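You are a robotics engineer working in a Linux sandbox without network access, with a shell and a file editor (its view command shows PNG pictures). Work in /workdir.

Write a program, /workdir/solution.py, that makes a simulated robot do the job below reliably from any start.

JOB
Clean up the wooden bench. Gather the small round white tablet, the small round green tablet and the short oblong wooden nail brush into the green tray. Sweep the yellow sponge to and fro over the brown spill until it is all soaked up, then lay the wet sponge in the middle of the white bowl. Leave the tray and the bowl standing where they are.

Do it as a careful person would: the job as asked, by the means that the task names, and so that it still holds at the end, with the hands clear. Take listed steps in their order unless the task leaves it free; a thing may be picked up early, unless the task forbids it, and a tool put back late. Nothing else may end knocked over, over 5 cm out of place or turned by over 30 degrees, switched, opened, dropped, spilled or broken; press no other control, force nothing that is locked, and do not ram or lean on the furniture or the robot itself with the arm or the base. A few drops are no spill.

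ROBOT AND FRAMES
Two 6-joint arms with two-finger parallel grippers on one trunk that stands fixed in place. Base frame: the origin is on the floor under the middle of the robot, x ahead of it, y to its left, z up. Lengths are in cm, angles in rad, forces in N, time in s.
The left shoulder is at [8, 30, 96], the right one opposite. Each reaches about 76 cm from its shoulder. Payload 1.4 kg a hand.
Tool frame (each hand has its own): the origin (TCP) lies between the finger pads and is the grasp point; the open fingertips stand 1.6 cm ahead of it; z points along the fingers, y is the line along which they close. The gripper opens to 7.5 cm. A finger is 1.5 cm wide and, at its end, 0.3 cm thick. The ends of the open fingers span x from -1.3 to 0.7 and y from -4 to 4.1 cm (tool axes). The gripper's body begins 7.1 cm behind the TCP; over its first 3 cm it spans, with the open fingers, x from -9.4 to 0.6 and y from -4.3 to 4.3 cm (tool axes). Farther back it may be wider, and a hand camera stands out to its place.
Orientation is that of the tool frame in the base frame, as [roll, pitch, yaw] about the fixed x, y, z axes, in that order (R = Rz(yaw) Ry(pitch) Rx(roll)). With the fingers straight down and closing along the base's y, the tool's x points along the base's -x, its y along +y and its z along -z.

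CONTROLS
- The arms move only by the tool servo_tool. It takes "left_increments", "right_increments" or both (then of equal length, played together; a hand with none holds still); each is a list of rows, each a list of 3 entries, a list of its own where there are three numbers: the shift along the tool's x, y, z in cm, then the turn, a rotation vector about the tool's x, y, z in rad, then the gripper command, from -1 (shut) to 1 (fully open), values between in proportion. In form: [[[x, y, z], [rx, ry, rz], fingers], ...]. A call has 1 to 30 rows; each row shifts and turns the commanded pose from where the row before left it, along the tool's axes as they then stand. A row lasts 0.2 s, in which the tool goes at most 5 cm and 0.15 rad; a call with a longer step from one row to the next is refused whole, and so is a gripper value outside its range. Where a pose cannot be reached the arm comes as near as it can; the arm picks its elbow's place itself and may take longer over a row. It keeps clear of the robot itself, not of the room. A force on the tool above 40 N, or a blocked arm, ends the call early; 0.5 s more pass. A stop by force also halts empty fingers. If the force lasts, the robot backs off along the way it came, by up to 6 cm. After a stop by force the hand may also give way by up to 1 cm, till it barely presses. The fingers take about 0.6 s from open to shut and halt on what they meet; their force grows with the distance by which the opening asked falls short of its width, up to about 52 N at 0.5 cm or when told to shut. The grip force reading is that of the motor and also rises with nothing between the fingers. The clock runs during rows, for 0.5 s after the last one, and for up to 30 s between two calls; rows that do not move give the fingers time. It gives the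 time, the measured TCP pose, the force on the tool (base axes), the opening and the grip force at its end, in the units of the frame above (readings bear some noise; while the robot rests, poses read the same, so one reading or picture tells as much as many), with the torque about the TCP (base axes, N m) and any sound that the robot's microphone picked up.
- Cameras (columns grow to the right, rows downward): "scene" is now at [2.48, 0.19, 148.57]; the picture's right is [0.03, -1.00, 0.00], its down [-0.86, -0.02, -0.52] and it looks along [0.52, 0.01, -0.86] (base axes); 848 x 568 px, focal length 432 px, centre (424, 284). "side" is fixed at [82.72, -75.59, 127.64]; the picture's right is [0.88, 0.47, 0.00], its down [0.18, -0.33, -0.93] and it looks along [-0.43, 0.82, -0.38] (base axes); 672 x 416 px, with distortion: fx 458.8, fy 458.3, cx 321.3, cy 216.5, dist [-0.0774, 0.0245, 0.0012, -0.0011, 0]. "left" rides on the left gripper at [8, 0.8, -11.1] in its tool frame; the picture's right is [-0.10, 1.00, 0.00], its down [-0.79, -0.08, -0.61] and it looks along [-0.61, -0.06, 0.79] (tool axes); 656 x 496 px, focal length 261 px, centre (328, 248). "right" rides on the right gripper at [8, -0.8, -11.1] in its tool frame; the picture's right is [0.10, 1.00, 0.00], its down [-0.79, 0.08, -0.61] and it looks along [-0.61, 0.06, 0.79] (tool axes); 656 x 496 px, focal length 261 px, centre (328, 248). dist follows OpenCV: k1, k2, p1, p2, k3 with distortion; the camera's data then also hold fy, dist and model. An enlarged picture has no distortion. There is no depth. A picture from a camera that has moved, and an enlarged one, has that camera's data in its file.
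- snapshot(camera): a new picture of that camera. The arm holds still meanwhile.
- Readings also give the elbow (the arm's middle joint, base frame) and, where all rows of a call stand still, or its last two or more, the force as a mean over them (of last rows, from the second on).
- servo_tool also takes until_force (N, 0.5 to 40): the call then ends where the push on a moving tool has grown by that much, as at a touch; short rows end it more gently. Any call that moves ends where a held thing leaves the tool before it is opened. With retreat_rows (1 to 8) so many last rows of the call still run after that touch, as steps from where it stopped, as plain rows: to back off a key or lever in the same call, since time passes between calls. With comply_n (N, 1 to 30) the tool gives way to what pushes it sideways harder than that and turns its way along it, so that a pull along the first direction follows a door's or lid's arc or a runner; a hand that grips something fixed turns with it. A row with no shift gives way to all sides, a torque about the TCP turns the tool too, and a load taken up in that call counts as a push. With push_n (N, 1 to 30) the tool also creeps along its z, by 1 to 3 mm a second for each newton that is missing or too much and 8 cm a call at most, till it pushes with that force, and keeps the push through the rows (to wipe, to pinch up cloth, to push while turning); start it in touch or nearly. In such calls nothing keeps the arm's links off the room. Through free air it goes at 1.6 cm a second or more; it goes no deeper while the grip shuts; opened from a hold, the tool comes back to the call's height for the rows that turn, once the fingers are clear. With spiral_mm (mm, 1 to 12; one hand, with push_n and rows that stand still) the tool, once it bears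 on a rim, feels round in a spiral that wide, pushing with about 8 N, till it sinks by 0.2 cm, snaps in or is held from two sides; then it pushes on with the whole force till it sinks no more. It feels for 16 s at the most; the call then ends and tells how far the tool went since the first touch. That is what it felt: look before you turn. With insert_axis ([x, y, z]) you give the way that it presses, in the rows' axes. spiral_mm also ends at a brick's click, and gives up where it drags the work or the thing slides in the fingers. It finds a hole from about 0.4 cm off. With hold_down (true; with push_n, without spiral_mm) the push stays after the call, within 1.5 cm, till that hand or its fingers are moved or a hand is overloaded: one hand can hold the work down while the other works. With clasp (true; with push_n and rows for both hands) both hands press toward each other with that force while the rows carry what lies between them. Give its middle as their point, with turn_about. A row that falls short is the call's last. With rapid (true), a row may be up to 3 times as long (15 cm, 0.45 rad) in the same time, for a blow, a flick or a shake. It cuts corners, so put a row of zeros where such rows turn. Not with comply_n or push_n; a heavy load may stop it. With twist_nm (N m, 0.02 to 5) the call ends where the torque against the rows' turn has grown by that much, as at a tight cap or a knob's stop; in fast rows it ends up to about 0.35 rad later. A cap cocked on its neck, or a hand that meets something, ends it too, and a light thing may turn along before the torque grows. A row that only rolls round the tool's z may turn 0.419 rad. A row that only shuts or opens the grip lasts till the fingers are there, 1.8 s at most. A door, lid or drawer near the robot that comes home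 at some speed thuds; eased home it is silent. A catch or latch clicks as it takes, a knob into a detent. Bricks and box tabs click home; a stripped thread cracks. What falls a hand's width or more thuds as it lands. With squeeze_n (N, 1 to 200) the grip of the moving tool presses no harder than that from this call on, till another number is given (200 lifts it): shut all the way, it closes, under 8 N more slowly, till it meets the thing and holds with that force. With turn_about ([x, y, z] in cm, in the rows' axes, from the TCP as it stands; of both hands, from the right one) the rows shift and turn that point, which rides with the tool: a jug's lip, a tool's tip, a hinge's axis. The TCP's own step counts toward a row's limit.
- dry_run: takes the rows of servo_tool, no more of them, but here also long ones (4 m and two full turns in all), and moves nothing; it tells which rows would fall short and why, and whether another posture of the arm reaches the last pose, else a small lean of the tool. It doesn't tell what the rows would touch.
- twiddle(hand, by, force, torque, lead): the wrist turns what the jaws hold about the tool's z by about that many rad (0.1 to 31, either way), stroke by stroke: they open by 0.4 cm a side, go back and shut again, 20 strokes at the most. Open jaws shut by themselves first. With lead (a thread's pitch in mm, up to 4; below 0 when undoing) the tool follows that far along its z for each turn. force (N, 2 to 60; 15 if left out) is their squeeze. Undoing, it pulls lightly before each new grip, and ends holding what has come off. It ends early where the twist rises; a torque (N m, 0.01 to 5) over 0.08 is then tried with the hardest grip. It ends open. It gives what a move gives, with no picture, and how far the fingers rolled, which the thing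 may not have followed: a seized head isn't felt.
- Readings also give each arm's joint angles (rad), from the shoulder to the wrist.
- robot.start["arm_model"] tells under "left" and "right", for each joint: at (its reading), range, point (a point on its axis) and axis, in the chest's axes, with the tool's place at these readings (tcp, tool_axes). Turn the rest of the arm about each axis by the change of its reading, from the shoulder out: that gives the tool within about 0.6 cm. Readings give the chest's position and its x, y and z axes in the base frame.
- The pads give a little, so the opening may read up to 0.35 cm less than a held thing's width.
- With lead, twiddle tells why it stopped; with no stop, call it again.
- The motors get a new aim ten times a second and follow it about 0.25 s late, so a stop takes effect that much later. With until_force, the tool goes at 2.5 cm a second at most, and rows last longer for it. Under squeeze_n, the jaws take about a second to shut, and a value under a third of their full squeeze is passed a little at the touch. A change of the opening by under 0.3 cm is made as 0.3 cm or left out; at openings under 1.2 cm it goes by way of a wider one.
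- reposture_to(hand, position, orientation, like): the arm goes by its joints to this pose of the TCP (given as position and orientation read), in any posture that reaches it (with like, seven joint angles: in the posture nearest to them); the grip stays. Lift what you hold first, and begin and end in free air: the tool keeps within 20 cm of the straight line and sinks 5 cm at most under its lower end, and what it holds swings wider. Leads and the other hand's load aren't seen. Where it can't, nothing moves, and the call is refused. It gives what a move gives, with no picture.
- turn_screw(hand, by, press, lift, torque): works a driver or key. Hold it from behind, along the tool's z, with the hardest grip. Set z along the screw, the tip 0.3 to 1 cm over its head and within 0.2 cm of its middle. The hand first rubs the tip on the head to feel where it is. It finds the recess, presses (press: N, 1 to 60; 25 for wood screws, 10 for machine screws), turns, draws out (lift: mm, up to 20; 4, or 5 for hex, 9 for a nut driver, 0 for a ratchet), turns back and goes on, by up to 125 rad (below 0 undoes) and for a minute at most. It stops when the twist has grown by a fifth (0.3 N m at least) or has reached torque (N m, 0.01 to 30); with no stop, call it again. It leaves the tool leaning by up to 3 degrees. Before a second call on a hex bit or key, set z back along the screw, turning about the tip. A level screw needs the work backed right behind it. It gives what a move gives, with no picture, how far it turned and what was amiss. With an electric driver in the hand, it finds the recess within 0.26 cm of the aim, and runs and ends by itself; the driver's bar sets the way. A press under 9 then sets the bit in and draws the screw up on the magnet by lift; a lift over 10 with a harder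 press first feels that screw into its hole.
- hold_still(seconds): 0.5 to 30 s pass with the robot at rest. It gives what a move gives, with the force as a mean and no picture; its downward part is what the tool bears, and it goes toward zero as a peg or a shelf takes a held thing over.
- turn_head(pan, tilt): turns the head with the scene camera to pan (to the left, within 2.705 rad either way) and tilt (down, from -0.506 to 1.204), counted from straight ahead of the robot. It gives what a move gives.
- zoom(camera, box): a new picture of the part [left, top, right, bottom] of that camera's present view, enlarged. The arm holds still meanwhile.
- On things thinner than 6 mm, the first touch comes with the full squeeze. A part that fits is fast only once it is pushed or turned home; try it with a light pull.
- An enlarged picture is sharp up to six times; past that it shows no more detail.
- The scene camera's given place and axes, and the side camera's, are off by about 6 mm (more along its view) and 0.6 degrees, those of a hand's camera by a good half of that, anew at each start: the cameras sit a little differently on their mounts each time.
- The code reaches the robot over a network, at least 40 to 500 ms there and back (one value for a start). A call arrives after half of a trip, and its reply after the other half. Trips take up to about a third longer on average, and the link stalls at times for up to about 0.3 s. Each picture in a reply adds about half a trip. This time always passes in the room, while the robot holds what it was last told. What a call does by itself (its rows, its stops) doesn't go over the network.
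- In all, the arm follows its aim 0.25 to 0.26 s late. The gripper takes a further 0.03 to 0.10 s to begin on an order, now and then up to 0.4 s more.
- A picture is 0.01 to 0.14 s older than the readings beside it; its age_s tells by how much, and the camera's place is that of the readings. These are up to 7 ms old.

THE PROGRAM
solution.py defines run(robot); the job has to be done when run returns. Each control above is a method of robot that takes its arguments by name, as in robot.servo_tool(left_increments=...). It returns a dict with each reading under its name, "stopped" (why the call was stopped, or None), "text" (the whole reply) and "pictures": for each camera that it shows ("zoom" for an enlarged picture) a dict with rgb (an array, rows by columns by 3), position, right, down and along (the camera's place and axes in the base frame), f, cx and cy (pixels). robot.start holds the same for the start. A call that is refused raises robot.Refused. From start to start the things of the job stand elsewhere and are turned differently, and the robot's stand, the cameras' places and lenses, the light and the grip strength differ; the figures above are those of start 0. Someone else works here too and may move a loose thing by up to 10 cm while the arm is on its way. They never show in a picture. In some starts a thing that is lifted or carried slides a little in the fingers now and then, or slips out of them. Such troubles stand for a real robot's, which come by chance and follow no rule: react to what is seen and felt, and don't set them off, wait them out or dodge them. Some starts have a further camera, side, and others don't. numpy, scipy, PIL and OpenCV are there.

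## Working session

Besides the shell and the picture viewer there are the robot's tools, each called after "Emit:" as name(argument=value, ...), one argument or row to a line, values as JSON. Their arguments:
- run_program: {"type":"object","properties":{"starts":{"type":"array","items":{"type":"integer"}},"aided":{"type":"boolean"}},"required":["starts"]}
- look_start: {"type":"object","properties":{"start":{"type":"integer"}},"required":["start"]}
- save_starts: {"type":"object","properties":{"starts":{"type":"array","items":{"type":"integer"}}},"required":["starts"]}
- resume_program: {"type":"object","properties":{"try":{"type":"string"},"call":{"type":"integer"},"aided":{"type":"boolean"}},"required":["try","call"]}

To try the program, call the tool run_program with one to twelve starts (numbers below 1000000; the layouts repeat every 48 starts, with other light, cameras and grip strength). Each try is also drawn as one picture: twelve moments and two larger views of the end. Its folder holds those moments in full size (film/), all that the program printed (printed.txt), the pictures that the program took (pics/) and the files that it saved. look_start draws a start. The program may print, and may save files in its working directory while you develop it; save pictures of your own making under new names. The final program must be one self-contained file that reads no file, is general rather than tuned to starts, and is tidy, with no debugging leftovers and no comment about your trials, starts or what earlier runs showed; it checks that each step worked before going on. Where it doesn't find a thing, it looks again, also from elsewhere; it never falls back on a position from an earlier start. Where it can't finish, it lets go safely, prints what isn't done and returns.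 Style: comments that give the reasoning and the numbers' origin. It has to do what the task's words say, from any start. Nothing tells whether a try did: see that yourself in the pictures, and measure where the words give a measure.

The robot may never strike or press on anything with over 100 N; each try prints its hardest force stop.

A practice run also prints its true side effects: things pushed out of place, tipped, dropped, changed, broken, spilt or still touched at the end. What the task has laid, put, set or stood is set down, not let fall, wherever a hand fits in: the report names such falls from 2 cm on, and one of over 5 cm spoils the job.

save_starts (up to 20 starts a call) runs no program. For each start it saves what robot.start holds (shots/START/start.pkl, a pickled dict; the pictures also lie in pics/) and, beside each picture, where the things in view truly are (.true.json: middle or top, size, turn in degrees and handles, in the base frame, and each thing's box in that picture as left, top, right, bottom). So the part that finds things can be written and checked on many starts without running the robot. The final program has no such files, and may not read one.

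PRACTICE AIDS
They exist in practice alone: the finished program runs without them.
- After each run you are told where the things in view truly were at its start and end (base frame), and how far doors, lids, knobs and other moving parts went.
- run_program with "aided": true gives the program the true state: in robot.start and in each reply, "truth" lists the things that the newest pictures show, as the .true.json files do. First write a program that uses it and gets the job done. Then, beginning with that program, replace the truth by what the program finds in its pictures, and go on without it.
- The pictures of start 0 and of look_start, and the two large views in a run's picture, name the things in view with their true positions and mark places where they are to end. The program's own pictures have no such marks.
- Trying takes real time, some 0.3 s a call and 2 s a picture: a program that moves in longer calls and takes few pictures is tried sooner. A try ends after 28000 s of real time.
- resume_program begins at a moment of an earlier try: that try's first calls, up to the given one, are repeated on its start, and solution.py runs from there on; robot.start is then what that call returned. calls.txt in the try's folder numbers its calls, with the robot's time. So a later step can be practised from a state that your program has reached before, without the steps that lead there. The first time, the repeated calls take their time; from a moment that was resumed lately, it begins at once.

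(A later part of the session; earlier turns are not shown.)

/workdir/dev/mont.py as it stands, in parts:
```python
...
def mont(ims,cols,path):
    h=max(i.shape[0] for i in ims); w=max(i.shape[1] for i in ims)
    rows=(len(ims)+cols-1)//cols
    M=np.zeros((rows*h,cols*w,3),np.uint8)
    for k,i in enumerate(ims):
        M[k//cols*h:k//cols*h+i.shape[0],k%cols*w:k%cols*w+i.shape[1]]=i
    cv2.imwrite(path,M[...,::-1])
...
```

Emit:
run_program(
  starts=[32,33,34,35,36,37,38,39,40,41],
)

```text
start 32: the program ran to its end; ended at 229 s after 123 calls; force stops 0; side effects: none; picture: runs/025_start32/film.png
truly, at the start (base frame, cm): descaling tablet middle [43.3, 5.5, 86.6], turned -145.0 degrees; peg tray top [50.7, 38.9, 86.4], turned 71.0 degrees; toilet tablet middle [62.9, 6.7, 86.6], turned 120.0 degrees; nail brush middle [41.5, 14.8, 87.7], turned 82.0 degrees; cleaning sponge middle [57.0, -10.0, 87.7]; manicure bowl top [55.0, -25.5, 86.4], turned -30.0 degrees; manicure bowl middle [55.0, -25.5, 88.3], turned -30.0 degrees; peg tray middle [50.7, 38.9, 89.0], turned 71.0 degrees; right bench top drawer middle [58.8, -8.0, 73.6], slid to 0.0 (shut 0.0, open 34.3); curd soap bar middle [79.5, -22.0, 87.3], turned -86.0 degrees; right bench second drawer middle [58.7, -8.0, 59.3], slid to 0.0 (shut 0.0, open 34.3); wax spatula middle [75.0, 33.5, 86.1], turned -94.0 degrees
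truly, at the end (base frame, cm): descaling tablet middle [48.8, 33.1, 87.0], turned -64.0 degrees; peg tray top [50.8, 38.9, 86.4], turned 71.0 degrees; toilet tablet middle [52.8, 44.2, 87.0], turned 145.0 degrees; nail brush middle [50.6, 38.3, 88.1], turned 134.0 degrees; cleaning sponge middle [55.0, -25.6, 88.7]; manicure bowl top [55.0, -25.5, 86.4], turned -30.0 degrees; peg tray middle [50.8, 38.9, 89.0], turned 71.0 degrees
truly, parts that move: right bench top drawer slides from 0 (shut) to 343 (open) mm: 0 at the start, 0 to 0 on the way, 0 at the end; right bench second drawer slides from 0 (shut) to 343 (open) mm: 0 at the start, 0 to 0 on the way, 0 at the end; bench cupboard right door turns from 0 (shut) to 100 (open) degrees: 0 at the start, 0 to 0 on the way, 0 at the end; brush washer button button slides from 0 (shut) to 3 (open) mm: -0 at the start, -0 to -0 on the way, -0 at the end; wax warmer dial turns from 0 (shut) to 180 (open) degrees: 0 at the start, 0 to 0 on the way, 0 at the end

start 33: the program ran to its end; ended at 213 s after 120 calls; force stops 0; side effects: none; picture: runs/025_start33/film.png
truly, at the start (base frame, cm): descaling tablet middle [40.6, -7.0, 86.6], turned -2.0 degrees; peg tray top [55.1, 32.9, 86.4], turned 99.0 degrees; toilet tablet middle [49.8, 12.7, 86.6], turned -26.0 degrees; nail brush middle [42.3, 4.3, 87.7], turned -45.0 degrees; cleaning sponge middle [57.0, -20.0, 87.7]; manicure bowl top [47.9, -36.5, 86.4], turned -85.0 degrees; manicure bowl middle [47.9, -36.5, 88.3], turned -85.0 degrees; peg tray middle [55.1, 32.9, 89.0], turned 99.0 degrees; right bench top drawer middle [58.8, -18.0, 73.6], slid to 0.0 (shut 0.0, open 34.3); right bench second drawer middle [58.7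, -18.0, 59.3], slid to 0.0 (shut 0.0, open 34.3); bench cupboard right door middle [41.9, 27.1, 45.8], turned to 0.0 degrees (shut 0.0, open 100.0); wax spatula middle [75.0, 23.5, 86.1], turned -94.0 degrees
truly, at the end (base frame, cm): descaling tablet middle [55.9, 27.2, 87.0], turned 41.0 degrees; peg tray top [55.1, 32.9, 86.4], turned 99.0 degrees; toilet tablet middle [53.0, 39.0, 87.0], turned 9.0 degrees; nail brush middle [51.6, 34.5, 88.1], turned -26.0 degrees; cleaning sponge middle [47.9, -36.7, 88.8]; manicure bowl top [47.9, -36.5, 86.4], turned -85.0 degrees; manicure bowl middle [47.9, -36.5, 88.3], turned -85.0 degrees; peg tray middle [55.1, 32.9, 89.0], turned 99.0 degrees
truly, parts that move: right bench top drawer slides from 0 (shut) to 343 (open) mm: 0 at the start, 0 to 0 on the way, 0 at the end; right bench second drawer slides from 0 (shut) to 343 (open) mm: 0 at the start, 0 to 0 on the way, 0 at the end; bench cupboard right door turns from 0 (shut) to 100 (open) degrees: 0 at the start, 0 to 0 on the way, 0 at the end; wax warmer dial turns from 0 (shut) to 180 (open) degrees: 0 at the start, 0 to 0 on the way, 0 at the end

start 34: the program ran to its end; ended at 199 s after 130 calls; force stops 0; side effects: none; picture: runs/025_start34/film.png
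truly, at the start (base frame, cm): descaling tablet middle [40.7, 0.3, 86.6], turned 178.0 degrees; peg tray top [44.1, 32.4, 86.4], turned 76.0 degrees; toilet tablet middle [54.2, 11.4, 86.6], turned -32.0 degrees; nail brush middle [40.2, 11.7, 87.7], turned -176.0 degrees; cleaning sponge middle [52.0, -15.0, 87.7]; manicure bowl top [50.4, -29.9, 86.4], turned -90.0 degrees; peg tray middle [44.1, 32.4, 89.0], turned 76.0 degrees; manicure bowl middle [50.4, -29.9, 88.3], turned -90.0 degrees; right bench top drawer middle [53.8, -13.0, 73.6], slid to 0.0 (shut 0.0, open 34.3); wax spatula middle [70.0, 28.5, 86.1], turned -94.0 degrees; rinsing beaker middle [71.0, 43.0, 91.0], turned -90.0 degrees; blush brush middle [73.9, 20.6, 87.4], turned -85.0 degrees; curd soap bar middle [74.5, -27.0, 87.3], turned -86.0 degrees; right bench second drawer middle [53.7, -13.0, 59.3], slid to 0.0 (shut 0.0, open 34.3); powder brush middle [74.0, 12.4, 87.4], turned -85.0 degrees; wax pot middle [79.2, 39.4, 89.8], turned -110.0 degrees
truly, at the end (base frame, cm): descaling tablet middle [44.0, 26.2, 87.0], turned -145.0 degrees; peg tray top [44.1, 32.0, 86.4], turned 76.0 degrees; toilet tablet middle [45.6, 37.7, 87.0], turned 4.0 degrees; nail brush middle [44.3, 31.7, 88.1], turned 177.0 degrees; cleaning sponge middle [50.5, -30.1, 88.7]; manicure bowl top [50.4, -29.9, 86.4], turned -90.0 degrees; peg tray middle [44.1, 32.0, 89.0], turned 76.0 degrees; manicure bowl middle [50.4, -29.9, 88.3], turned -90.0 degrees
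truly, parts that move: right bench top drawer slides from 0 (shut) to 343 (open) mm: 0 at the start, 0 to 0 on the way, 0 at the end; right bench second drawer slides from 0 (shut) to 343 (open) mm: 0 at the start, 0 to 0 on the way, 0 at the end; bench cupboard right door turns from 0 (shut) to 100 (open) degrees: 0 at the start, 0 to 0 on the way, 0 at the end; brush washer button button slides from 0 (shut) to 3 (open) mm: -0 at the start, -0 to -0 on the way, -0 at the end; wax warmer dial turns from 0 (shut) to 180 (open) degrees: 0 at the start, 0 to 0 on the way, 0 at the end; hair dryer slide switch slides from 0 (shut) to 24 (open) mm: 0 at the start, 0 to 0 on the way, 0 at the end

start 35: the program ran to its end; ended at 203 s after 134 calls; force stops 0; side effects: none; picture: runs/025_start35/film.png
truly, at the start (base frame, cm): descaling tablet middle [57.9, -1.6, 86.6], turned 6.0 degrees; peg tray top [50.0, 29.9, 86.4], turned 91.0 degrees; toilet tablet middle [56.0, 3.8, 86.6], turned -32.0 degrees; nail brush middle [44.6, 6.9, 87.7], turned 163.0 degrees; cleaning sponge middle [57.0, -20.0, 87.7]; manicure bowl top [50.1, -33.6, 86.4], turned -173.0 degrees; peg tray middle [50.0, 29.9, 89.0], turned 91.0 degrees; manicure bowl middle [50.1, -33.6, 88.3], turned -173.0 degrees; right bench top drawer middle [58.8, -18.0, 73.6], slid to 0.0 (shut 0.0, open 34.3); right bench second drawer middle [58.7, -18.0, 59.3], slid to 0.0 (shut 0.0, open 34.3); bench cupboard right door middle [41.9, 27.1, 45.8], turned to 0.0 degrees (shut 0.0, open 100.0); wax spatula middle [75.0, 23.5, 86.1], turned -94.0 degrees
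truly, at the end (base frame, cm): descaling tablet middle [49.8, 35.4, 87.0], turned 31.0 degrees; peg tray top [50.0, 29.9, 86.4], turned 91.0 degrees; toilet tablet middle [50.5, 24.3, 87.0], turned 1.0 degrees; nail brush middle [49.8, 30.0, 88.1], turned 179.0 degrees; cleaning sponge middle [50.3, -33.5, 88.8]; manicure bowl top [50.1, -33.6, 86.4], turned -173.0 degrees; manicure bowl middle [50.1, -33.6, 88.3], turned -173.0 degrees; peg tray middle [50.0, 29.9, 89.0], turned 91.0 degrees
truly, parts that move: right bench top drawer slides from 0 (shut) to 343 (open) mm: 0 at the start, 0 to 0 on the way, 0 at the end; right bench second drawer slides from 0 (shut) to 343 (open) mm: 0 at the start, 0 to 0 on the way, 0 at the end; bench cupboard right door turns from 0 (shut) to 100 (open) degrees: 0 at the start, 0 to 0 on the way, 0 at the end; wax warmer dial turns from 0 (shut) to 180 (open) degrees: 0 at the start, 0 to 0 on the way, 0 at the end

start 36: the program ran to its end; ended at 211 s after 134 calls; force stops 0; side effects: none; picture: runs/025_start36/film.png
truly, at the start (base frame, cm): descaling tablet middle [38.6, -4.3, 86.6], turned 143.0 degrees; peg tray top [46.1, 35.2, 86.4], turned 167.0 degrees; toilet tablet middle [54.3, 1.8, 86.6], turned 163.0 degrees; nail brush middle [40.7, 5.2, 87.7], turned 151.0 degrees; cleaning sponge middle [52.0, -20.0, 87.7]; manicure bowl top [45.4, -34.8, 86.4], turned 69.0 degrees; manicure bowl middle [45.4, -34.8, 88.3], turned 69.0 degrees; peg tray middle [46.1, 35.2, 89.0], turned 167.0 degrees; right bench top drawer middle [53.8, -18.0, 73.6], slid to 0.0 (shut 0.0, open 34.3); right bench second drawer middle [53.7, -18.0, 59.3], slid to 0.0 (shut 0.0, open 34.3); curd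 soap bar middle [74.5, -32.0, 87.3], turned -86.0 degrees
truly, at the end (base frame, cm): descaling tablet middle [40.7, 36.7, 87.0], turned 178.0 degrees; peg tray top [46.1, 35.2, 86.4], turned 167.0 degrees; toilet tablet middle [52.2, 34.1, 87.0], turned -167.0 degrees; nail brush middle [46.2, 34.7, 88.1], turned -118.0 degrees; cleaning sponge middle [45.4, -35.1, 88.8]; manicure bowl top [45.4, -34.8, 86.4], turned 69.0 degrees; peg tray middle [46.1, 35.2, 89.0], turned 167.0 degrees; manicure bowl middle [45.4, -34.8, 88.3], turned 69.0 degrees
truly, parts that move: right bench top drawer slides from 0 (shut) to 343 (open) mm: 0 at the start, 0 to 0 on the way, 0 at the end; right bench second drawer slides from 0 (shut) to 343 (open) mm: 0 at the start, 0 to 0 on the way, 0 at the end; bench cupboard right door turns from 0 (shut) to 100 (open) degrees: 0 at the start, 0 to 0 on the way, 0 at the end; brush washer button button slides from 0 (shut) to 3 (open) mm: -0 at the start, -0 to -0 on the way, -0 at the end

start 37: the program ran to its end; ended at 356 s after 213 calls; force stops 0; side effects: nail brush tipped; picture: runs/025_start37/film.png
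truly, at the start (base frame, cm): descaling tablet middle [54.8, 7.0, 86.6], turned 141.0 degrees; peg tray top [50.4, 37.4, 86.4], turned 117.0 degrees; toilet tablet middle [62.3, -2.6, 86.6], turned 163.0 degrees; nail brush middle [46.4, 11.9, 87.7], turned -140.0 degrees; cleaning sponge middle [57.0, -20.0, 87.7]; manicure bowl top [49.4, -36.8, 86.4], turned 5.0 degrees; manicure bowl middle [49.4, -36.8, 88.3], turned 5.0 degrees; peg tray middle [50.4, 37.4, 89.0], turned 117.0 degrees; right bench top drawer middle [58.8, -18.0, 73.6], slid to 0.0 (shut 0.0, open 34.3); right bench second drawer middle [58.7, -18.0, 59.3], slid to 0.0 (shut 0.0, open 34.3); bench cupboard right door middle [41.9, 27.1, 45.8], turned to 0.0 degrees (shut 0.0, open 100.0); wax spatula middle [75.0, 23.5, 86.1], turned -94.0 degrees
truly, at the end (base frame, cm): descaling tablet middle [48.3, 43.1, 87.0], turned -170.0 degrees; peg tray top [50.5, 37.5, 86.4], turned 117.0 degrees; toilet tablet middle [52.9, 31.8, 87.0], turned -152.0 degrees; nail brush middle [49.2, 11.3, 87.7], turned -114.0 degrees; cleaning sponge middle [49.4, -36.9, 88.7]; manicure bowl top [49.4, -36.8, 86.4], turned 5.0 degrees; manicure bowl middle [49.4, -36.8, 88.3], turned 5.0 degrees; peg tray middle [50.5, 37.5, 89.0], turned 117.0 degrees
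truly, parts that move: right bench top drawer slides from 0 (shut) to 343 (open) mm: 0 at the start, 0 to 0 on the way, 0 at the end; right bench second drawer slides from 0 (shut) to 343 (open) mm: 0 at the start, 0 to 0 on the way, 0 at the end; bench cupboard right door turns from 0 (shut) to 100 (open) degrees: 0 at the start, 0 to 0 on the way, 0 at the end; brush washer button button slides from 0 (shut) to 3 (open) mm: -0 at the start, -0 to -0 on the way, -0 at the end; wax warmer dial turns from 0 (shut) to 180 (open) degrees: 0 at the start, 0 to 0 on the way, 0 at the end; hair dryer slide switch slides from 0 (shut) to 24 (open) mm: 0 at the start, 0 to 0 on the way, 0 at the end
Starting over, as the left arm stopped short (stopped in row 5 (left hand): the held thing left the tool; the commanded pose is now the measured one).
Starting over, as the nail brush is not where it was.
Starting over, as the nail brush is not where it was.
Starting over, as the nail brush is not where it was.
Starting over, as the nail brush is not where it was.
Starting over, as the left arm stopped short (stopped in row 5 (left hand): the held thing left the tool; the commanded pose is now the measured one).
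Not done: the nail brush is not in the tray, or is overturned.

start 38: the program ran to its end; ended at 208 s after 124 calls; force stops 0; side effects: none; picture: runs/025_start38/film.png
truly, at the start (base frame, cm): descaling tablet middle [41.7, -0.4, 86.6], turned 105.0 degrees; toilet tablet middle [56.6, 11.1, 86.6], turned -136.0 degrees; nail brush middle [47.5, 8.7, 87.7], turned -99.0 degrees; cleaning sponge middle [57.0, -20.0, 87.7]; manicure bowl top [45.1, -36.5, 86.4], turned 175.0 degrees; manicure bowl middle [45.1, -36.5, 88.3], turned 175.0 degrees; peg tray middle [48.2, 40.3, 89.0], turned 98.0 degrees; right bench top drawer middle [58.8, -18.0, 73.6], slid to 0.0 (shut 0.0, open 34.3); right bench second drawer middle [58.7, -18.0, 59.3], slid to 0.0 (shut 0.0, open 34.3); bench cupboard right door middle [41.9, 27.1, 45.8], turned to 0.0 degrees (shut 0.0, open 100.0); wax spatula middle [75.0, 23.5, 86.1], turned -94.0 degrees
truly, at the end (base frame, cm): descaling tablet middle [49.1, 34.7, 87.0], turned 145.0 degrees; peg tray top [48.2, 40.3, 86.4], turned 98.0 degrees; toilet tablet middle [47.1, 46.2, 87.0], turned -99.0 degrees; nail brush middle [48.4, 40.5, 88.1], turned 14.0 degrees; cleaning sponge middle [45.1, -36.6, 88.8]; manicure bowl top [45.1, -36.5, 86.4], turned 176.0 degrees; manicure bowl middle [45.1, -36.5, 88.3], turned 176.0 degrees; peg tray middle [48.2, 40.3, 89.0], turned 98.0 degrees
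truly, parts that move: right bench top drawer slides from 0 (shut) to 343 (open) mm: 0 at the start, 0 to 0 on the way, 0 at the end; right bench second drawer slides from 0 (shut) to 343 (open) mm: 0 at the start, 0 to 0 on the way, 0 at the end; bench cupboard right door turns from 0 (shut) to 100 (open) degrees: 0 at the start, 0 to 0 on the way, 0 at the end; wax warmer dial turns from 0 (shut) to 180 (open) degrees: 0 at the start, 0 to 0 on the way, 0 at the end

start 39: the program ran to its end; ended at 224 s after 136 calls; force stops 0; side effects: none; picture: runs/025_start39/film.png
truly, at the start (base frame, cm): descaling tablet middle [42.0, -1.3, 86.6], turned -8.0 degrees; peg tray top [50.9, 42.1, 86.4], turned 67.0 degrees; toilet tablet middle [66.2, 21.3, 86.6], turned 7.0 degrees; nail brush middle [48.5, 15.0, 87.7], turned 5.0 degrees; cleaning sponge middle [57.0, -15.0, 87.7]; manicure bowl top [54.7, -28.8, 86.4], turned 83.0 degrees; manicure bowl middle [54.7, -28.8, 88.3], turned 83.0 degrees; peg tray middle [50.9, 42.1, 89.0], turned 67.0 degrees; right bench top drawer middle [58.8, -13.0, 73.6], slid to 0.0 (shut 0.0, open 34.3); wax spatula middle [75.0, 28.5, 86.1], turned -94.0 degrees; rinsing beaker middle [76.0, 43.0, 91.0], turned -90.0 degrees; right bench second drawer middle [58.7, -13.0, 59.3], slid to 0.0 (shut 0.0, open 34.3); blush brush middle [78.9, 20.6, 87.4], turned -85.0 degrees; curd soap bar middle [79.5, -27.0, 87.3], turned -86.0 degrees; powder brush middle [79.0, 12.4, 87.4], turned -85.0 degrees; bench cupboard right door middle [41.9, 32.1, 45.8], turned to 0.0 degrees (shut 0.0, open 100.0)
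truly, at the end (base frame, cm): descaling tablet middle [48.3, 37.0, 87.0], turned 48.0 degrees; peg tray top [50.9, 42.1, 86.4], turned 67.0 degrees; toilet tablet middle [52.9, 47.6, 87.0], turned 42.0 degrees; nail brush middle [49.9, 43.1, 88.1], turned -33.0 degrees; cleaning sponge middle [54.7, -28.9, 88.7]; manicure bowl top [54.7, -28.8, 86.4], turned 83.0 degrees; peg tray middle [50.9, 42.1, 89.0], turned 67.0 degrees
truly, parts that move: right bench top drawer slides from 0 (shut) to 343 (open) mm: 0 at the start, 0 to 0 on the way, 0 at the end; right bench second drawer slides from 0 (shut) to 343 (open) mm: 0 at the start, 0 to 0 on the way, 0 at the end; bench cupboard right door turns from 0 (shut) to 100 (open) degrees: 0 at the start, 0 to 0 on the way, 0 at the end; wax warmer dial turns from 0 (shut) to 180 (open) degrees: 0 at the start, 0 to 0 on the way, 0 at the end; brush washer button button slides from 0 (shut) to 3 (open) mm: -0 at the start, -0 to -0 on the way, -0 at the end

start 40: the program ran to its end; ended at 229 s after 130 calls; force stops 0; side effects: none; picture: runs/025_start40/film.png
truly, at the start (base frame, cm): descaling tablet middle [44.4, -12.5, 86.6], turned 158.0 degrees; peg tray top [49.4, 29.3, 86.4], turned -106.0 degrees; toilet tablet middle [59.3, -1.4, 86.6], turned 61.0 degrees; nail brush middle [44.7, 1.5, 87.7], turned -132.0 degrees; cleaning sponge middle [57.0, -20.0, 87.7]; manicure bowl middle [56.2, -34.8, 88.3], turned 81.0 degrees; peg tray middle [49.4, 29.3, 89.0], turned -106.0 degrees; right bench top drawer middle [58.8, -18.0, 73.6], slid to 0.0 (shut 0.0, open 34.3); right bench second drawer middle [58.7, -18.0, 59.3], slid to 0.0 (shut 0.0, open 34.3); curd soap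 bar middle [79.5, -32.0, 87.3], turned -86.0 degrees; face cloth middle [78.3, -9.2, 86.3], its own corners [[67.6, 0.5, 86.5], [68.4, -19.2, 86.3], [88.3, -18.5, 86.3], [87.5, 1.2, 86.4]], 100% lying open; bench cupboard right door middle [41.9, 27.1, 45.8], turned to 0.0 degrees (shut 0.0, open 100.0)
truly, at the end (base frame, cm): descaling tablet middle [48.4, 24.1, 87.0], turned -163.0 degrees; peg tray top [49.7, 29.3, 86.4], turned -106.0 degrees; toilet tablet middle [51.1, 35.9, 87.0], turned 104.0 degrees; nail brush middle [50.1, 31.6, 88.1], turned -2.0 degrees; cleaning sponge middle [56.3, -34.9, 88.8]; peg tray middle [49.7, 29.3, 89.0], turned -106.0 degrees; manicure bowl middle [56.2, -34.8, 88.3], turned 81.0 degrees
truly, parts that move: right bench top drawer slides from 0 (shut) to 343 (open) mm: 0 at the start, 0 to 0 on the way, 0 at the end; right bench second drawer slides from 0 (shut) to 343 (open) mm: 0 at the start, 0 to 0 on the way, 0 at the end; bench cupboard right door turns from 0 (shut) to 100 (open) degrees: 0 at the start, 0 to 0 on the way, 0 at the end; wax warmer dial turns from 0 (shut) to 180 (open) degrees: 0 at the start, 0 to 0 on the way, 0 at the end; hair dryer slide switch slides from 0 (shut) to 24 (open) mm: 0 at the start, 0 to 0 on the way, 0 at the end
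Starting over, as the nail brush is not where it was.

start 41: the program ran to its end; ended at 232 s after 130 calls; force stops 0; side effects: none; picture: runs/025_start41/film.png
truly, at the start (base frame, cm): descaling tablet middle [42.5, -2.8, 86.6], turned -82.0 degrees; peg tray top [51.2, 32.1, 86.4], turned 2.0 degrees; toilet tablet middle [65.6, 9.9, 86.6], turned -178.0 degrees; nail brush middle [47.6, 11.6, 87.7], turned 83.0 degrees; cleaning sponge middle [57.0, -20.0, 87.7]; manicure bowl top [45.8, -35.6, 86.4], turned 19.0 degrees; peg tray middle [51.2, 32.1, 89.0], turned 2.0 degrees; manicure bowl middle [45.8, -35.6, 88.3], turned 19.0 degrees; right bench top drawer middle [58.8, -18.0, 73.6], slid to 0.0 (shut 0.0, open 34.3); wax spatula middle [75.0, 23.5, 86.1], turned -94.0 degrees; rinsing beaker middle [76.0, 38.0, 91.0], turned -90.0 degrees; blush brush middle [78.9, 15.6, 87.4], turned -85.0 degrees; measuring jug middle [74.6, 52.3, 92.0], turned -80.0 degrees; right bench second drawer middle [58.7, -18.0, 59.3], slid to 0.0 (shut 0.0, open 34.3); bench cupboard right door middle [41.9, 27.1, 45.8], turned to 0.0 degrees (shut 0.0, open 100.0); wax pot middle [84.2, 34.4, 89.8], turned -110.0 degrees
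truly, at the end (base frame, cm): descaling tablet middle [45.2, 32.4, 87.0], turned -42.0 degrees; peg tray top [51.2, 32.1, 86.4], turned 2.0 degrees; toilet tablet middle [57.3, 33.4, 87.0], turned -147.0 degrees; nail brush middle [51.4, 32.9, 88.1], turned -105.0 degrees; cleaning sponge middle [45.9, -35.6, 88.7]; manicure bowl top [45.8, -35.6, 86.4], turned 19.0 degrees; manicure bowl middle [45.8, -35.6, 88.3], turned 19.0 degrees; peg tray middle [51.2, 32.1, 89.0], turned 2.0 degrees
truly, parts that move: right bench top drawer slides from 0 (shut) to 343 (open) mm: 0 at the start, 0 to 0 on the way, 0 at the end; right bench second drawer slides from 0 (shut) to 343 (open) mm: 0 at the start, 0 to 0 on the way, 0 at the end; bench cupboard right door turns from 0 (shut) to 100 (open) degrees: 0 at the start, 0 to 0 on the way, 0 at the end; brush washer button button slides from 0 (shut) to 3 (open) mm: -0 at the start, -0 to -0 on the way, -0 at the end; wax warmer dial turns from 0 (shut) to 180 (open) degrees: 0 at the start, 0 to 0 on the way, 0 at the end
```

View /workdir/runs/025_start37/film.png

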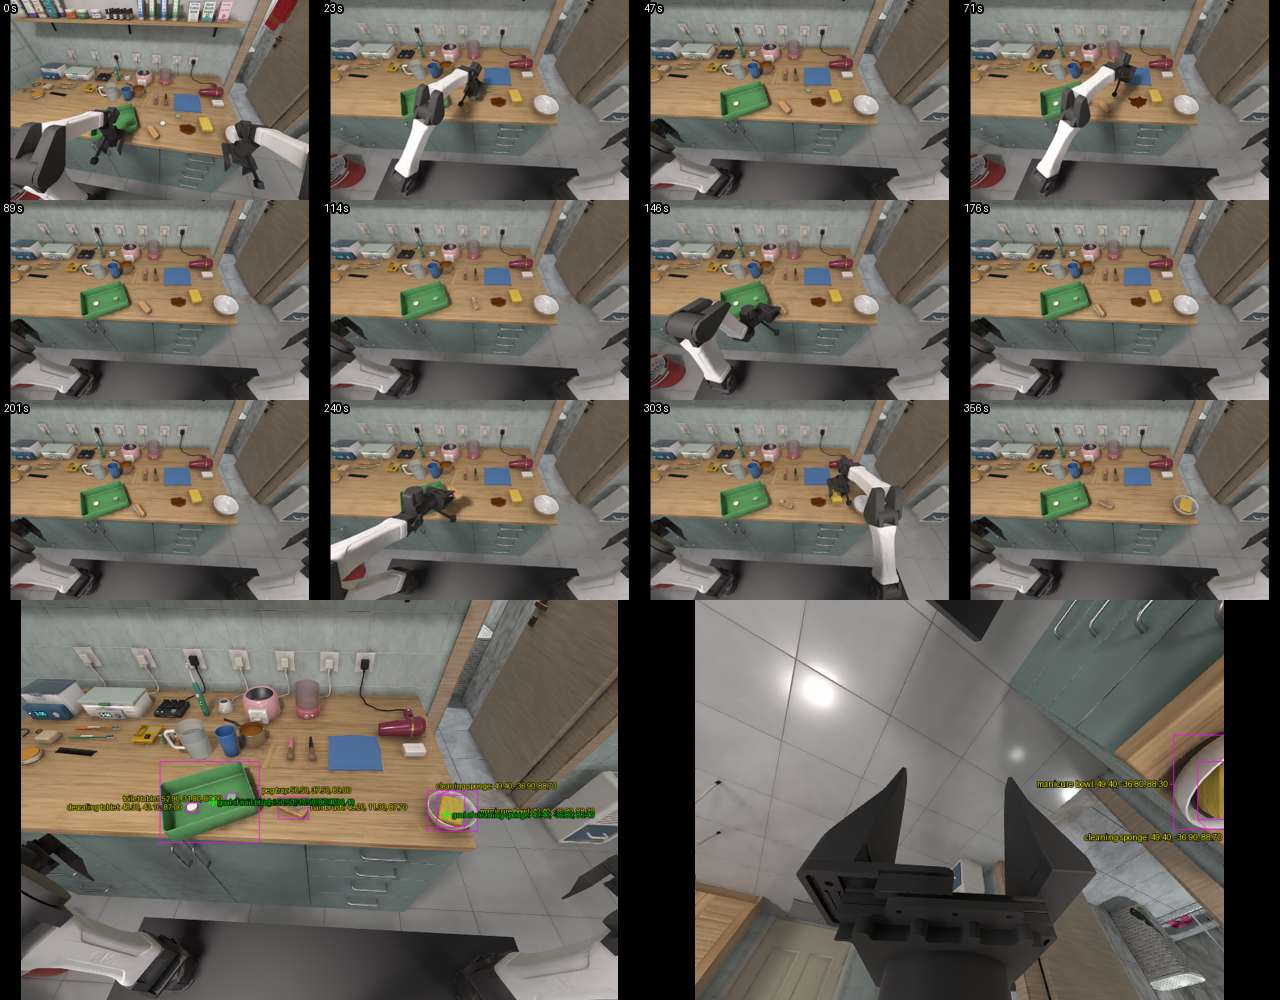

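```bash
cd /workdir/runs/025_start37 && ls pics | grep png | tr '\n' ' '; echo; cut -c1-150 calls.txt | sed -n 55,190p; ls ../../dev
```

```text
000_left.png 000_right.png 000_scene.png 000_side.png 007_scene.png 010_left.png 014_left.png 020_left.png 026_left.png 038_scene.png 041_left.png 044_left.png 054_left.png 060_left.png 072_scene.png 075_left.png 078_left.png 093_scene.png 095_left.png 129_scene.png 131_left.png 135_scene.png 137_left.png 141_scene.png 143_left.png 147_scene.png 149_left.png 153_scene.png 155_left.png 186_scene.png 188_left.png 191_left.png 204_scene.png 205_zoom.png 207_right.png 213_right.png 234_zoom.png 236_right.png 246_scene.png 247_zoom.png 
55 84.5 s servo_tool
56 87.8 s servo_tool
57 88.9 s turn_head
58 88.9 s snapshot
59 94.0 s servo_tool
60 94.1 s snapshot
61 95.6 s servo_tool
62 96.5 s servo_tool
63 96.6 s snapshot
64 97.8 s servo_tool
65 99.4 s servo_tool
66 100.4 s servo_tool
67 101.3 s servo_tool
68 104.1 s servo_tool
69 106.2 s servo_tool
70 107.6 s servo_tool
71 109.9 s servo_tool
72 113.9 s servo_tool
73 114.7 s reposture_to
74 115.7 s turn_head
75 115.7 s snapshot
76 121.5 s servo_tool
77 121.5 s snapshot
78 123.0 s servo_tool
79 124.0 s servo_tool
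80 125.0 s servo_tool
81 125.9 s servo_tool
82 126.9 s servo_tool
83 128.7 s servo_tool
84 130.0 s servo_tool
85 131.0 s servo_tool
86 131.9 s servo_tool
87 133.1 s servo_tool
88 134.1 s servo_tool
89 136.8 s servo_tool
90 138.7 s servo_tool
91 141.2 s servo_tool
92 142.2 s servo_tool
93 144.1 s servo_tool
94 145.5 s servo_tool
95 146.4 s servo_tool
96 147.4 s servo_tool
97 148.3 s servo_tool
98 149.3 s servo_tool
99 150.3 s servo_tool
100 151.8 s servo_tool
101 154.0 s servo_tool
102 155.3 s servo_tool
103 156.5 s servo_tool
104 160.1 s servo_tool
105 161.1 s turn_head
106 161.1 s snapshot
107 168.4 s servo_tool
108 168.5 s snapshot
109 174.9 s servo_tool
110 175.9 s turn_head
111 176.0 s snapshot
112 180.8 s servo_tool
113 180.9 s snapshot
114 184.9 s servo_tool
115 185.9 s turn_head
116 186.0 s snapshot
117 193.4 s servo_tool
118 193.4 s snapshot
119 199.9 s servo_tool
120 200.9 s turn_head
121 201.0 s snapshot
122 208.6 s servo_tool
123 208.6 s snapshot
124 215.1 s servo_tool
125 216.1 s turn_head
126 216.2 s snapshot
127 221.3 s servo_tool
128 221.3 s snapshot
129 223.1 s servo_tool
130 224.6 s servo_tool
131 225.6 s servo_tool
132 226.8 s servo_tool
133 227.7 s servo_tool
134 228.7 s servo_tool
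135 229.8 s servo_tool
136 230.8 s servo_tool
137 231.8 s servo_tool
138 232.7 s servo_tool
139 235.9 s servo_tool
140 237.7 s servo_tool
141 240.5 s servo_tool
142 241.5 s servo_tool
143 243.4 s servo_tool
144 244.8 s servo_tool
145 245.8 s servo_tool
146 246.7 s servo_tool
147 247.7 s servo_tool
148 248.6 s servo_tool
149 249.6 s servo_tool
150 251.1 s servo_tool
151 253.3 s servo_tool
152 254.7 s servo_tool
153 255.8 s servo_tool
154 259.4 s servo_tool
155 260.4 s turn_head
156 260.5 s snapshot
157 265.2 s servo_tool
158 265.3 s snapshot
159 266.8 s servo_tool
160 267.8 s servo_tool
161 267.8 s snapshot
162 269.1 s servo_tool
163 270.7 s servo_tool
164 271.6 s servo_tool
165 272.6 s servo_tool
166 275.4 s servo_tool
167 278.1 s servo_tool
168 279.5 s servo_tool
169 281.4 s servo_tool
170 285.0 s servo_tool
171 285.8 s reposture_to
172 286.8 s turn_head
173 286.9 s snapshot
174 288.1 s zoom
175 292.4 s servo_tool
176 292.4 s snapshot
177 293.9 s servo_tool
178 294.8 s servo_tool
179 295.8 s servo_tool
180 296.8 s servo_tool
181 297.7 s servo_tool
182 297.8 s snapshot
183 298.9 s servo_tool
184 299.9 s servo_tool
185 301.6 s servo_tool
186 302.6 s servo_tool
187 303.5 s servo_tool
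188 308.1 s servo_tool
189 309.3 s servo_tool
190 310.9 s servo_tool
a.png
b.png
b1.py
b2.py
b3.py
b4.pkl
b4.py
b5.py
base.py
build.sh
chk.py
col.py
col2.py
data.py
e1.py
e2.py
e3.py
final_v1.py
final_v2.py
fing.py
fing2.py
grips.py
k2.py
kin.py
m1.png
m2.png
m3.png
mont.py
neg.pkl
o1.py
o2.py
o3.py
p2.py
p3.py
plan.py
pos.pkl
ref.pkl
ref.py
rolltest.py
show.py
steps.py
sub.py
tr.py
trace.py
traylook.py
v1.py
v2.py
v3.py
v4.py
v5.py
v6.py
v7.py
v8.py
wiped.py
```

```bash
cd /workdir && cat dev/mont.py dev/base.py dev/show.py; cat > /tmp/m37.py <<'E'
import sys,cv2,numpy as np; sys.path.insert(0,'dev')
from mont import mont
r='runs/025_start37/pics/'
ims=[]
for s,l in (('072','075'),('093','095'),('129','131'),('135','137'),('141','143'),('147','149'),('153','155'),('186','188'),('204',None)):
    a=cv2.imread(r+s+'_scene.png')[...,::-1][270:380,280:425]
    a=cv2.resize(a,(328,248),interpolation=cv2.INTER_CUBIC)
    b=cv2.resize(cv2.imread(r+l+'_left.png')[...,::-1],(328,248),interpolation=cv2.INTER_AREA) if l else np.zeros_like(a)
    im=np.hstack([a,b]).copy(); cv2.putText(im,s,(4,16),0,.55,(255,255,0),2); ims.append(im)
mont(ims,3,'dev/a.png')
E
python /tmp/m37.py
```

```text
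import pickle,sys,cv2,numpy as np,json,os
def mont(ims,cols,path):
    h=max(i.shape[0] for i in ims); w=max(i.shape[1] for i in ims)
    rows=(len(ims)+cols-1)//cols
    M=np.zeros((rows*h,cols*w,3),np.uint8)
    for k,i in enumerate(ims):
        M[k//cols*h:k//cols*h+i.shape[0],k%cols*w:k%cols*w+i.shape[1]]=i
    cv2.imwrite(path,M[...,::-1])
if __name__=='__main__':
    S=[int(a) for a in sys.argv[2:]]
    ims=[]
    for s in S:
        d=pickle.load(open(f'shots/{s}/start.pkl','rb'))
        im=d['pictures']['scene']['rgb'][:380].copy()
        cv2.putText(im,str(s),(5,25),0,1,(255,255,0),2)
        ims.append(im)
    mont(ims,2,sys.argv[1])
import numpy as np, pickle, cv2
from scipy.spatial.transform import Rotation as Rot
np.set_printoptions(precision=2,suppress=True,linewidth=200)
def ori(az,tilt,side=0):
    return Rot.from_euler('ZYX',[az,-tilt,side],degrees=True).as_matrix()@np.diag([-1,1,-1.])
class A:
    def __init__(s,robot,h):
        s.r=robot;s.h=h;s.read(robot.start);s.p=s.mp.copy();s.R=s.mR.copy();s.g=1
    def read(s,d):
        s.d=d;s.mp=np.array(d[s.h+'_position']);s.mR=Rot.from_euler('xyz',d[s.h+'_orientation']).as_matrix()
    def rows(s,p,R=None,g=None,v=3.,w=.12,n=None):
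        R=s.R if R is None else R; g=s.g if g is None else g; p=np.array(p,float)
        rv=Rot.from_matrix(s.R.T@R).as_rotvec()
        n=n or max(1,int(np.ceil(max(np.linalg.norm(p-s.p)/v,np.linalg.norm(rv)/w))))
        out=[];d=(p-s.p)/n
        for i in range(n):
            out.append([(s.R.T@d).tolist(),(rv/n).tolist(),g]); s.R=s.R@Rot.from_rotvec(rv/n).as_matrix()
        s.p=p;s.g=g
        return out
    def send(s,rows,tag='',**k):
        for i in range(0,len(rows),30):
            d=s.r.servo_tool(**{s.h+'_increments':rows[i:i+30]},**k); s.read(d)
            print(tag,s.h,'t',d['time_s'],'cmd',s.p,'err',s.mp-s.p,'rot',np.degrees(Rot.from_matrix(s.mR@s.R.T).as_rotvec()),'F',d[s.h+'_ft_force'],'w',d[s.h+'_gripper_width'],d[s.h+'_gripper_force'],d['stopped'],list(d['pictures']))
        return d
    def go(s,p,R=None,g=None,v=3.,w=.12,n=None,tag='',**k):
        return s.send(s.rows(p,R,g,v,w,n),tag,**k)
LOG=[]
def keep(tag,d):
    LOG.append((tag,d))
def dump():
    pickle.dump(LOG,open('log.pkl','wb'))
import sys; sys.path.insert(0,'dev')
from mont import mont
import pickle,cv2
L=pickle.load(open(sys.argv[1]+'/log.pkl','rb')); tags=sys.argv[4:]; sc=float(sys.argv[3]); ims=[]
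for t,d in L:
    if t in tags:
        im=cv2.resize(list(d['pictures'].values())[0]['rgb'],None,fx=sc,fy=sc,interpolation=cv2.INTER_AREA); cv2.putText(im,t,(5,20),0,.7,(255,0,0),2); ims.append(im)
mont(ims,4 if len(ims)>6 else 3,sys.argv[2])
```

View /workdir/dev/a.png

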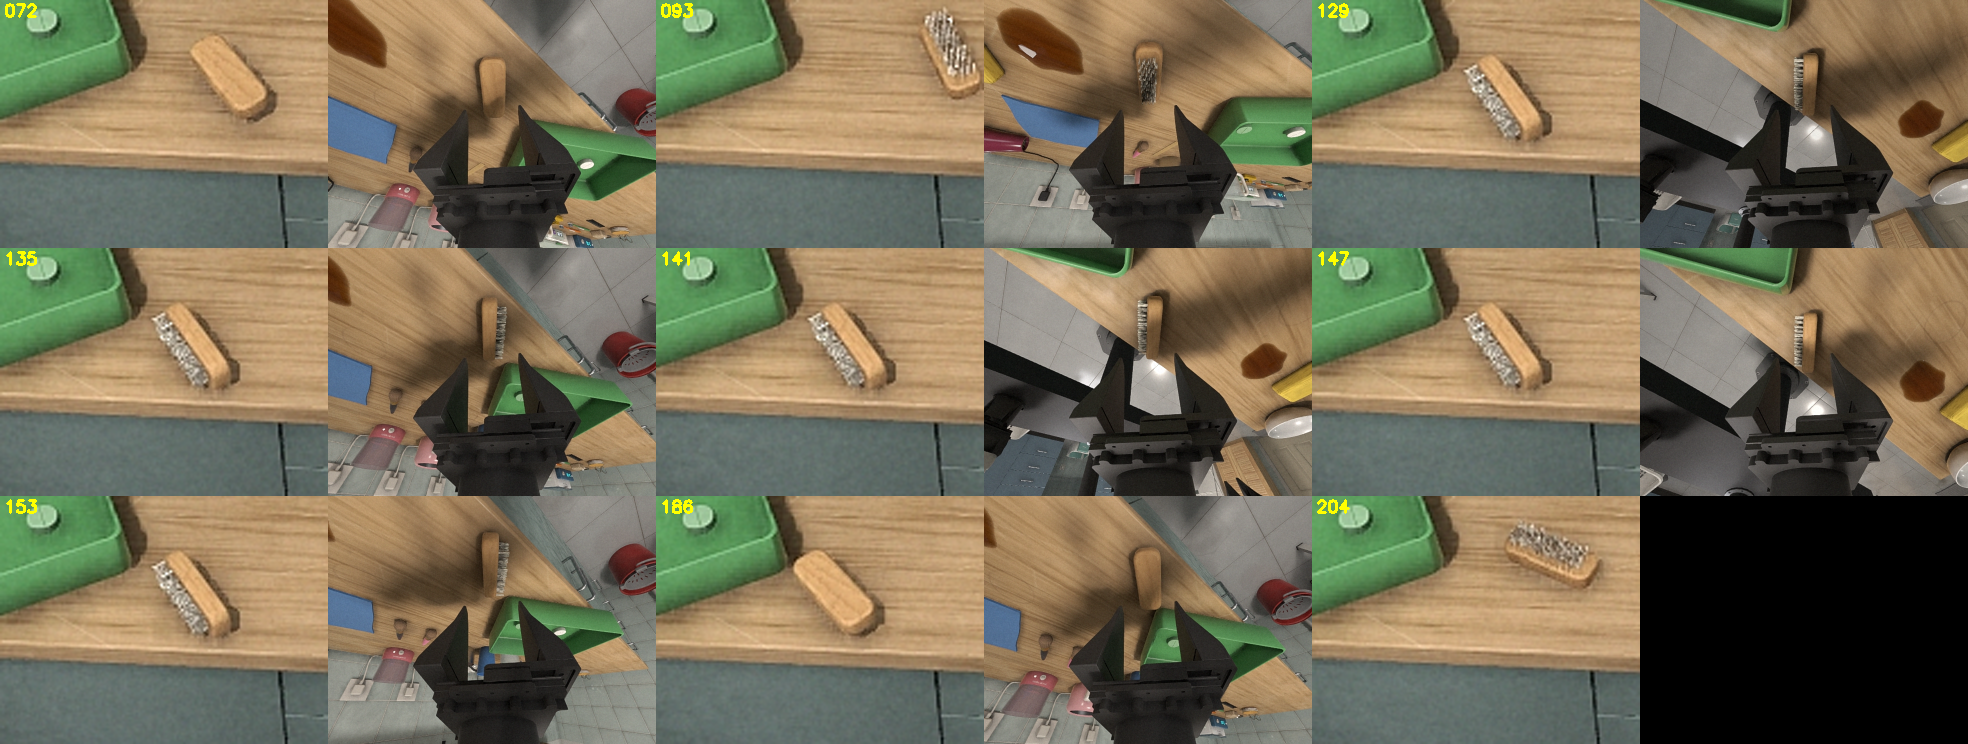

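```bash
cd /workdir && cat runs/025_start37/pics/131_left.json; echo; cat dev/o3.py | head -70; grep -l "held thing left\|slipped\|not in the fingers" runs/*/printed.txt | tr '\n' ' '
```

```text
{"position": [49.65, 19.7, 107.51], "right": [0.6031, -0.7977, 0.0015], "down": [-0.6475, -0.4885, 0.585], "along": [-0.4658, -0.3538, -0.8111], "f": 260.6, "cx": 328.0, "cy": 248.0, "age_s": 0.131}
import re,glob,sys,numpy as np
def vec(s,k=0): return np.array([float(x) for x in re.findall(r'\[([^\]]*)\]',s)[k].split()])
def at(s): return vec(s[s.index(' at '):])
def lag(s): return vec(s[s.index(' lag '):])
kind=sys.argv[1]
for r in sorted(sum([glob.glob(p) for p in sys.argv[2:]],[])):
    L=open(r+'/log.txt').read().split('\n')
    for i in [i for i,l in enumerate(L) if l.startswith('pick ') and kind in l]:
        j=next((j for j in range(i+1,len(L)) if L[j].startswith('    set_grip 0 ') or L[j].startswith('PRINT')),None)
        if j is None or L[j].startswith('PRINT'): continue
        f=[vec(l)[2] for l in L[i:j] if l.startswith('  find') and '-> '+kind in l]
        print(r[5:].ljust(14),'fit %.1f'%f[-1],'before %.2f lag %.2f | after %.2f lag %.2f'%(at(L[j-1])[2]-f[-1],lag(L[j-1])[2],at(L[j])[2]-f[-1],lag(L[j])[2]),'w',L[j].split(' w ')[1][:4])
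runs/007_start4/printed.txt runs/009_start10/printed.txt runs/010_start57/printed.txt runs/012_start60/printed.txt runs/012_start63/printed.txt runs/014_start111/printed.txt runs/015_start101/printed.txt runs/016_start102/printed.txt runs/016_start104/printed.txt runs/017_start106/printed.txt runs/018_start109/printed.txt runs/019_start144/printed.txt runs/022_start27/printed.txt runs/022_start31/printed.txt runs/023_start27/printed.txt runs/024_start202/printed.txt runs/025_start37/printed.txt 
```

```bash
cd /workdir && cat dev/o1.py | head -60; echo ------; cat dev/o2.py | head -60; echo -----; cat dev/trace.py; echo ----; cat dev/rolltest.py
```

```text
import re,glob,numpy as np
np.set_printoptions(precision=1,suppress=True)
def vec(s): return np.array([float(x) for x in re.search(r'\[([^\]]*)\]',s).group(1).split()])
A=[]
for r in sorted(glob.glob('runs/00[89]_*')):
    L=open(r+'/log.txt').read().split('\n'); out=[]
    for i,l in enumerate(L):
        if l.startswith('pick'):
            kind=l.split()[2][:4]; head=vec(l); grip=put=None
        elif l.startswith('    set_grip 0 '): grip=vec(l)
        elif l.startswith('carry'): put=vec(l)
        elif l.startswith('survey') and 'put' in dir() and put is not None:
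            t=[x for x in L[i+1:i+8] if x.startswith('   '+kind)]
            if t and kind!='spon':
                a,b=(grip-head)[:2],(put-vec(t[0]))[:2]
                if np.abs(b).max()<5: A.append(np.r_[a,b]); out.append('%s %s %s'%(kind,a,b))
            put=None
    print(r[5:],' | '.join(out))
A=np.array(A); print('raw rms',np.sqrt((A[:,2:]**2).mean(0)),np.abs(A[:,2:]).max(0))
for k in (.5,.7,1): d=A[:,2:]-k*A[:,:2]; print(k,np.sqrt((d**2).mean(0)).round(2),np.abs(d).max(0))
------
import re,glob,numpy as np
def vec(s,k=0): return np.array([float(x) for x in re.findall(r'\[([^\]]*)\]',s)[k].split()])
def at(s): return vec(s[s.index(' at '):])
for r in sorted(glob.glob('runs/00[789]_*')+glob.glob('runs/01*')):
    L=open(r+'/log.txt').read().split('\n')
    i=next(i for i,l in enumerate(L) if l.startswith('pick right spong'))
    f=[vec(l)[2] for l in L[i:i+9] if 'find sponge' in l]; j=next(j for j in range(i,len(L)) if L[j].startswith('    set_grip 0 '))
    td=next((l for l in L[j:j+7] if 'touch_down' in l),None)
    print(r[5:].ljust(12),'fit z %.1f %.1f'%tuple(f[:2]),'before %.1f after %.1f'%(at(L[j-1])[2],at(L[j])[2]),'w',L[j].split(' w ')[1][:4],'touch %.1f'%at(td)[2] if td else '')
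-----


# ---- development tracing (not part of the final program)
import functools, traceback
np.set_printoptions(precision=2, suppress=True, linewidth=200)
_log = open("log.txt", "w")
_print = print
def log(*a): _print(*a, file=_log, flush=True)
def print(*a): log("PRINT", *a); _print(*a)
def _f(x):
    if isinstance(x, Thing): return "%s%s yaw %.0f m %.2f" % (x.kind[:5], x.foot, x.yaw, x.match) + (" BRISTLES %s" % np.array(x.bristles) if x.bristles else "")
    if isinstance(x, Plan): return "plan%s %s cost %.2f" % (x.point, x.angles, x.cost)
    if isinstance(x, Arm): return x.side
    if isinstance(x, np.ndarray): return str(x) if x.size <= 3 else ("axes%s" % angles_of(x).round() if x.shape == (3, 3) else "array%s" % (x.shape,))
    if isinstance(x, float): return "%.2f" % x
    return str(x)[:30]
def _wrap(cls, name, indent, after=None):
    fn = getattr(cls, name)
    @functools.wraps(fn)
    def w(self, *a, **k):
        if cls is Job and after is None: log(indent + name, *map(_f, a))
        r = fn(self, *a, **k)
        if after: log(indent + name, *map(_f, a), "->", _f(r), after(self))
        return r
    setattr(cls, name, w)
for n in ("gather", "pick", "carry", "set_down", "wipe", "wipe_and_stow", "let_go", "straddle", "roll", "lay_in"): _wrap(Job, n, "")
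_wrap(Job, "survey", "", lambda s: "\n   " + "\n   ".join(map(_f, s.things.values())) + "\n   spill %s" % (None if s.spill is None else (len(s.spill), s.spill.min(0), s.spill.max(0)),))
_wrap(Job, "leftovers", "", lambda s: "")
_st = lambda s: "at %s lag %s ang %s w %.2f t %.0f" % (s.point, s.lag, angles_of(s.axes).round(), s.opening, _T[0])
for n in ("settle", "touch_down", "set_grip", "travel", "rise"): _wrap(Arm, n, "    ", _st)
_find = View.find
def _tf(self, kind, near=None, **k):
    r = _find(self, kind, near, **k)
    if near is not None or r is None: log("  find", kind, "hand" if self.on_hand else "head", "->", _f(r))
    return r
View.find = _tf
_T = [0]
_read = Arm._read
def _tr(self, reply): _T[0] = reply.get("time_s", 0); _read(self, reply)
Arm._read = _tr
_run = run
def run(robot):
    try: _run(robot)
    except Exception: log(traceback.format_exc()); raise
_read2 = Arm._read
def _tr2(self, reply):
    for l in reply.get("text", "").split("\n"):
        if "out of reach" in l or "thud" in l or "sound" in l: log("TEXT", l)
    _read2(self, reply)
Arm._read = _tr2

_lay = Job.lay_in
def _tl(self, c, p): log("OFFSET", self.load.offset, "local", c.local(p.point)); return _lay(self, c, p)
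Job.lay_in = _tl
----
_job_run = run
def run(robot):
    """Practice: first turn the brush over (1 or 2 quarter turns), maybe put it into the tray so, then do the job."""
    job = Job(robot)
    seed = int(np.asarray(robot.start["pictures"]["scene"]["rgb"], np.int64).sum()) % 1000
    turns, into_tray = 1 + seed % 2, 0
    print("turns", turns, "into tray", into_tray)
    done = 0
    for _ in range(8):
        try:
            job.survey()
            b = job.things[BRUSH]
            cost, arm, plan = job.best_grasp(BRUSH, job.others(BRUSH))
            job.tried[BRUSH].clear()
            if done == turns:
                if into_tray:
                    job.tried[BRUSH] += [None] * ATTEMPTS
                    job.gather(BRUSH, [])
                break
            brush = job.pick(arm, b, plan)
            job.roll(replace(brush, bristles=tuple(-np.array(brush.bristles)) if brush.bristles else tuple(turn_z(brush.yaw)[:, 1] * (1 if seed // 4 % 2 else -1))))
            done += 1
        except Trouble as t:
            print("trouble", t); job.let_go()
    log("=========== JOB")
    job.tried[BRUSH].clear()
    globals()["Job"] = lambda robot: job
    _job_run(robot)
```

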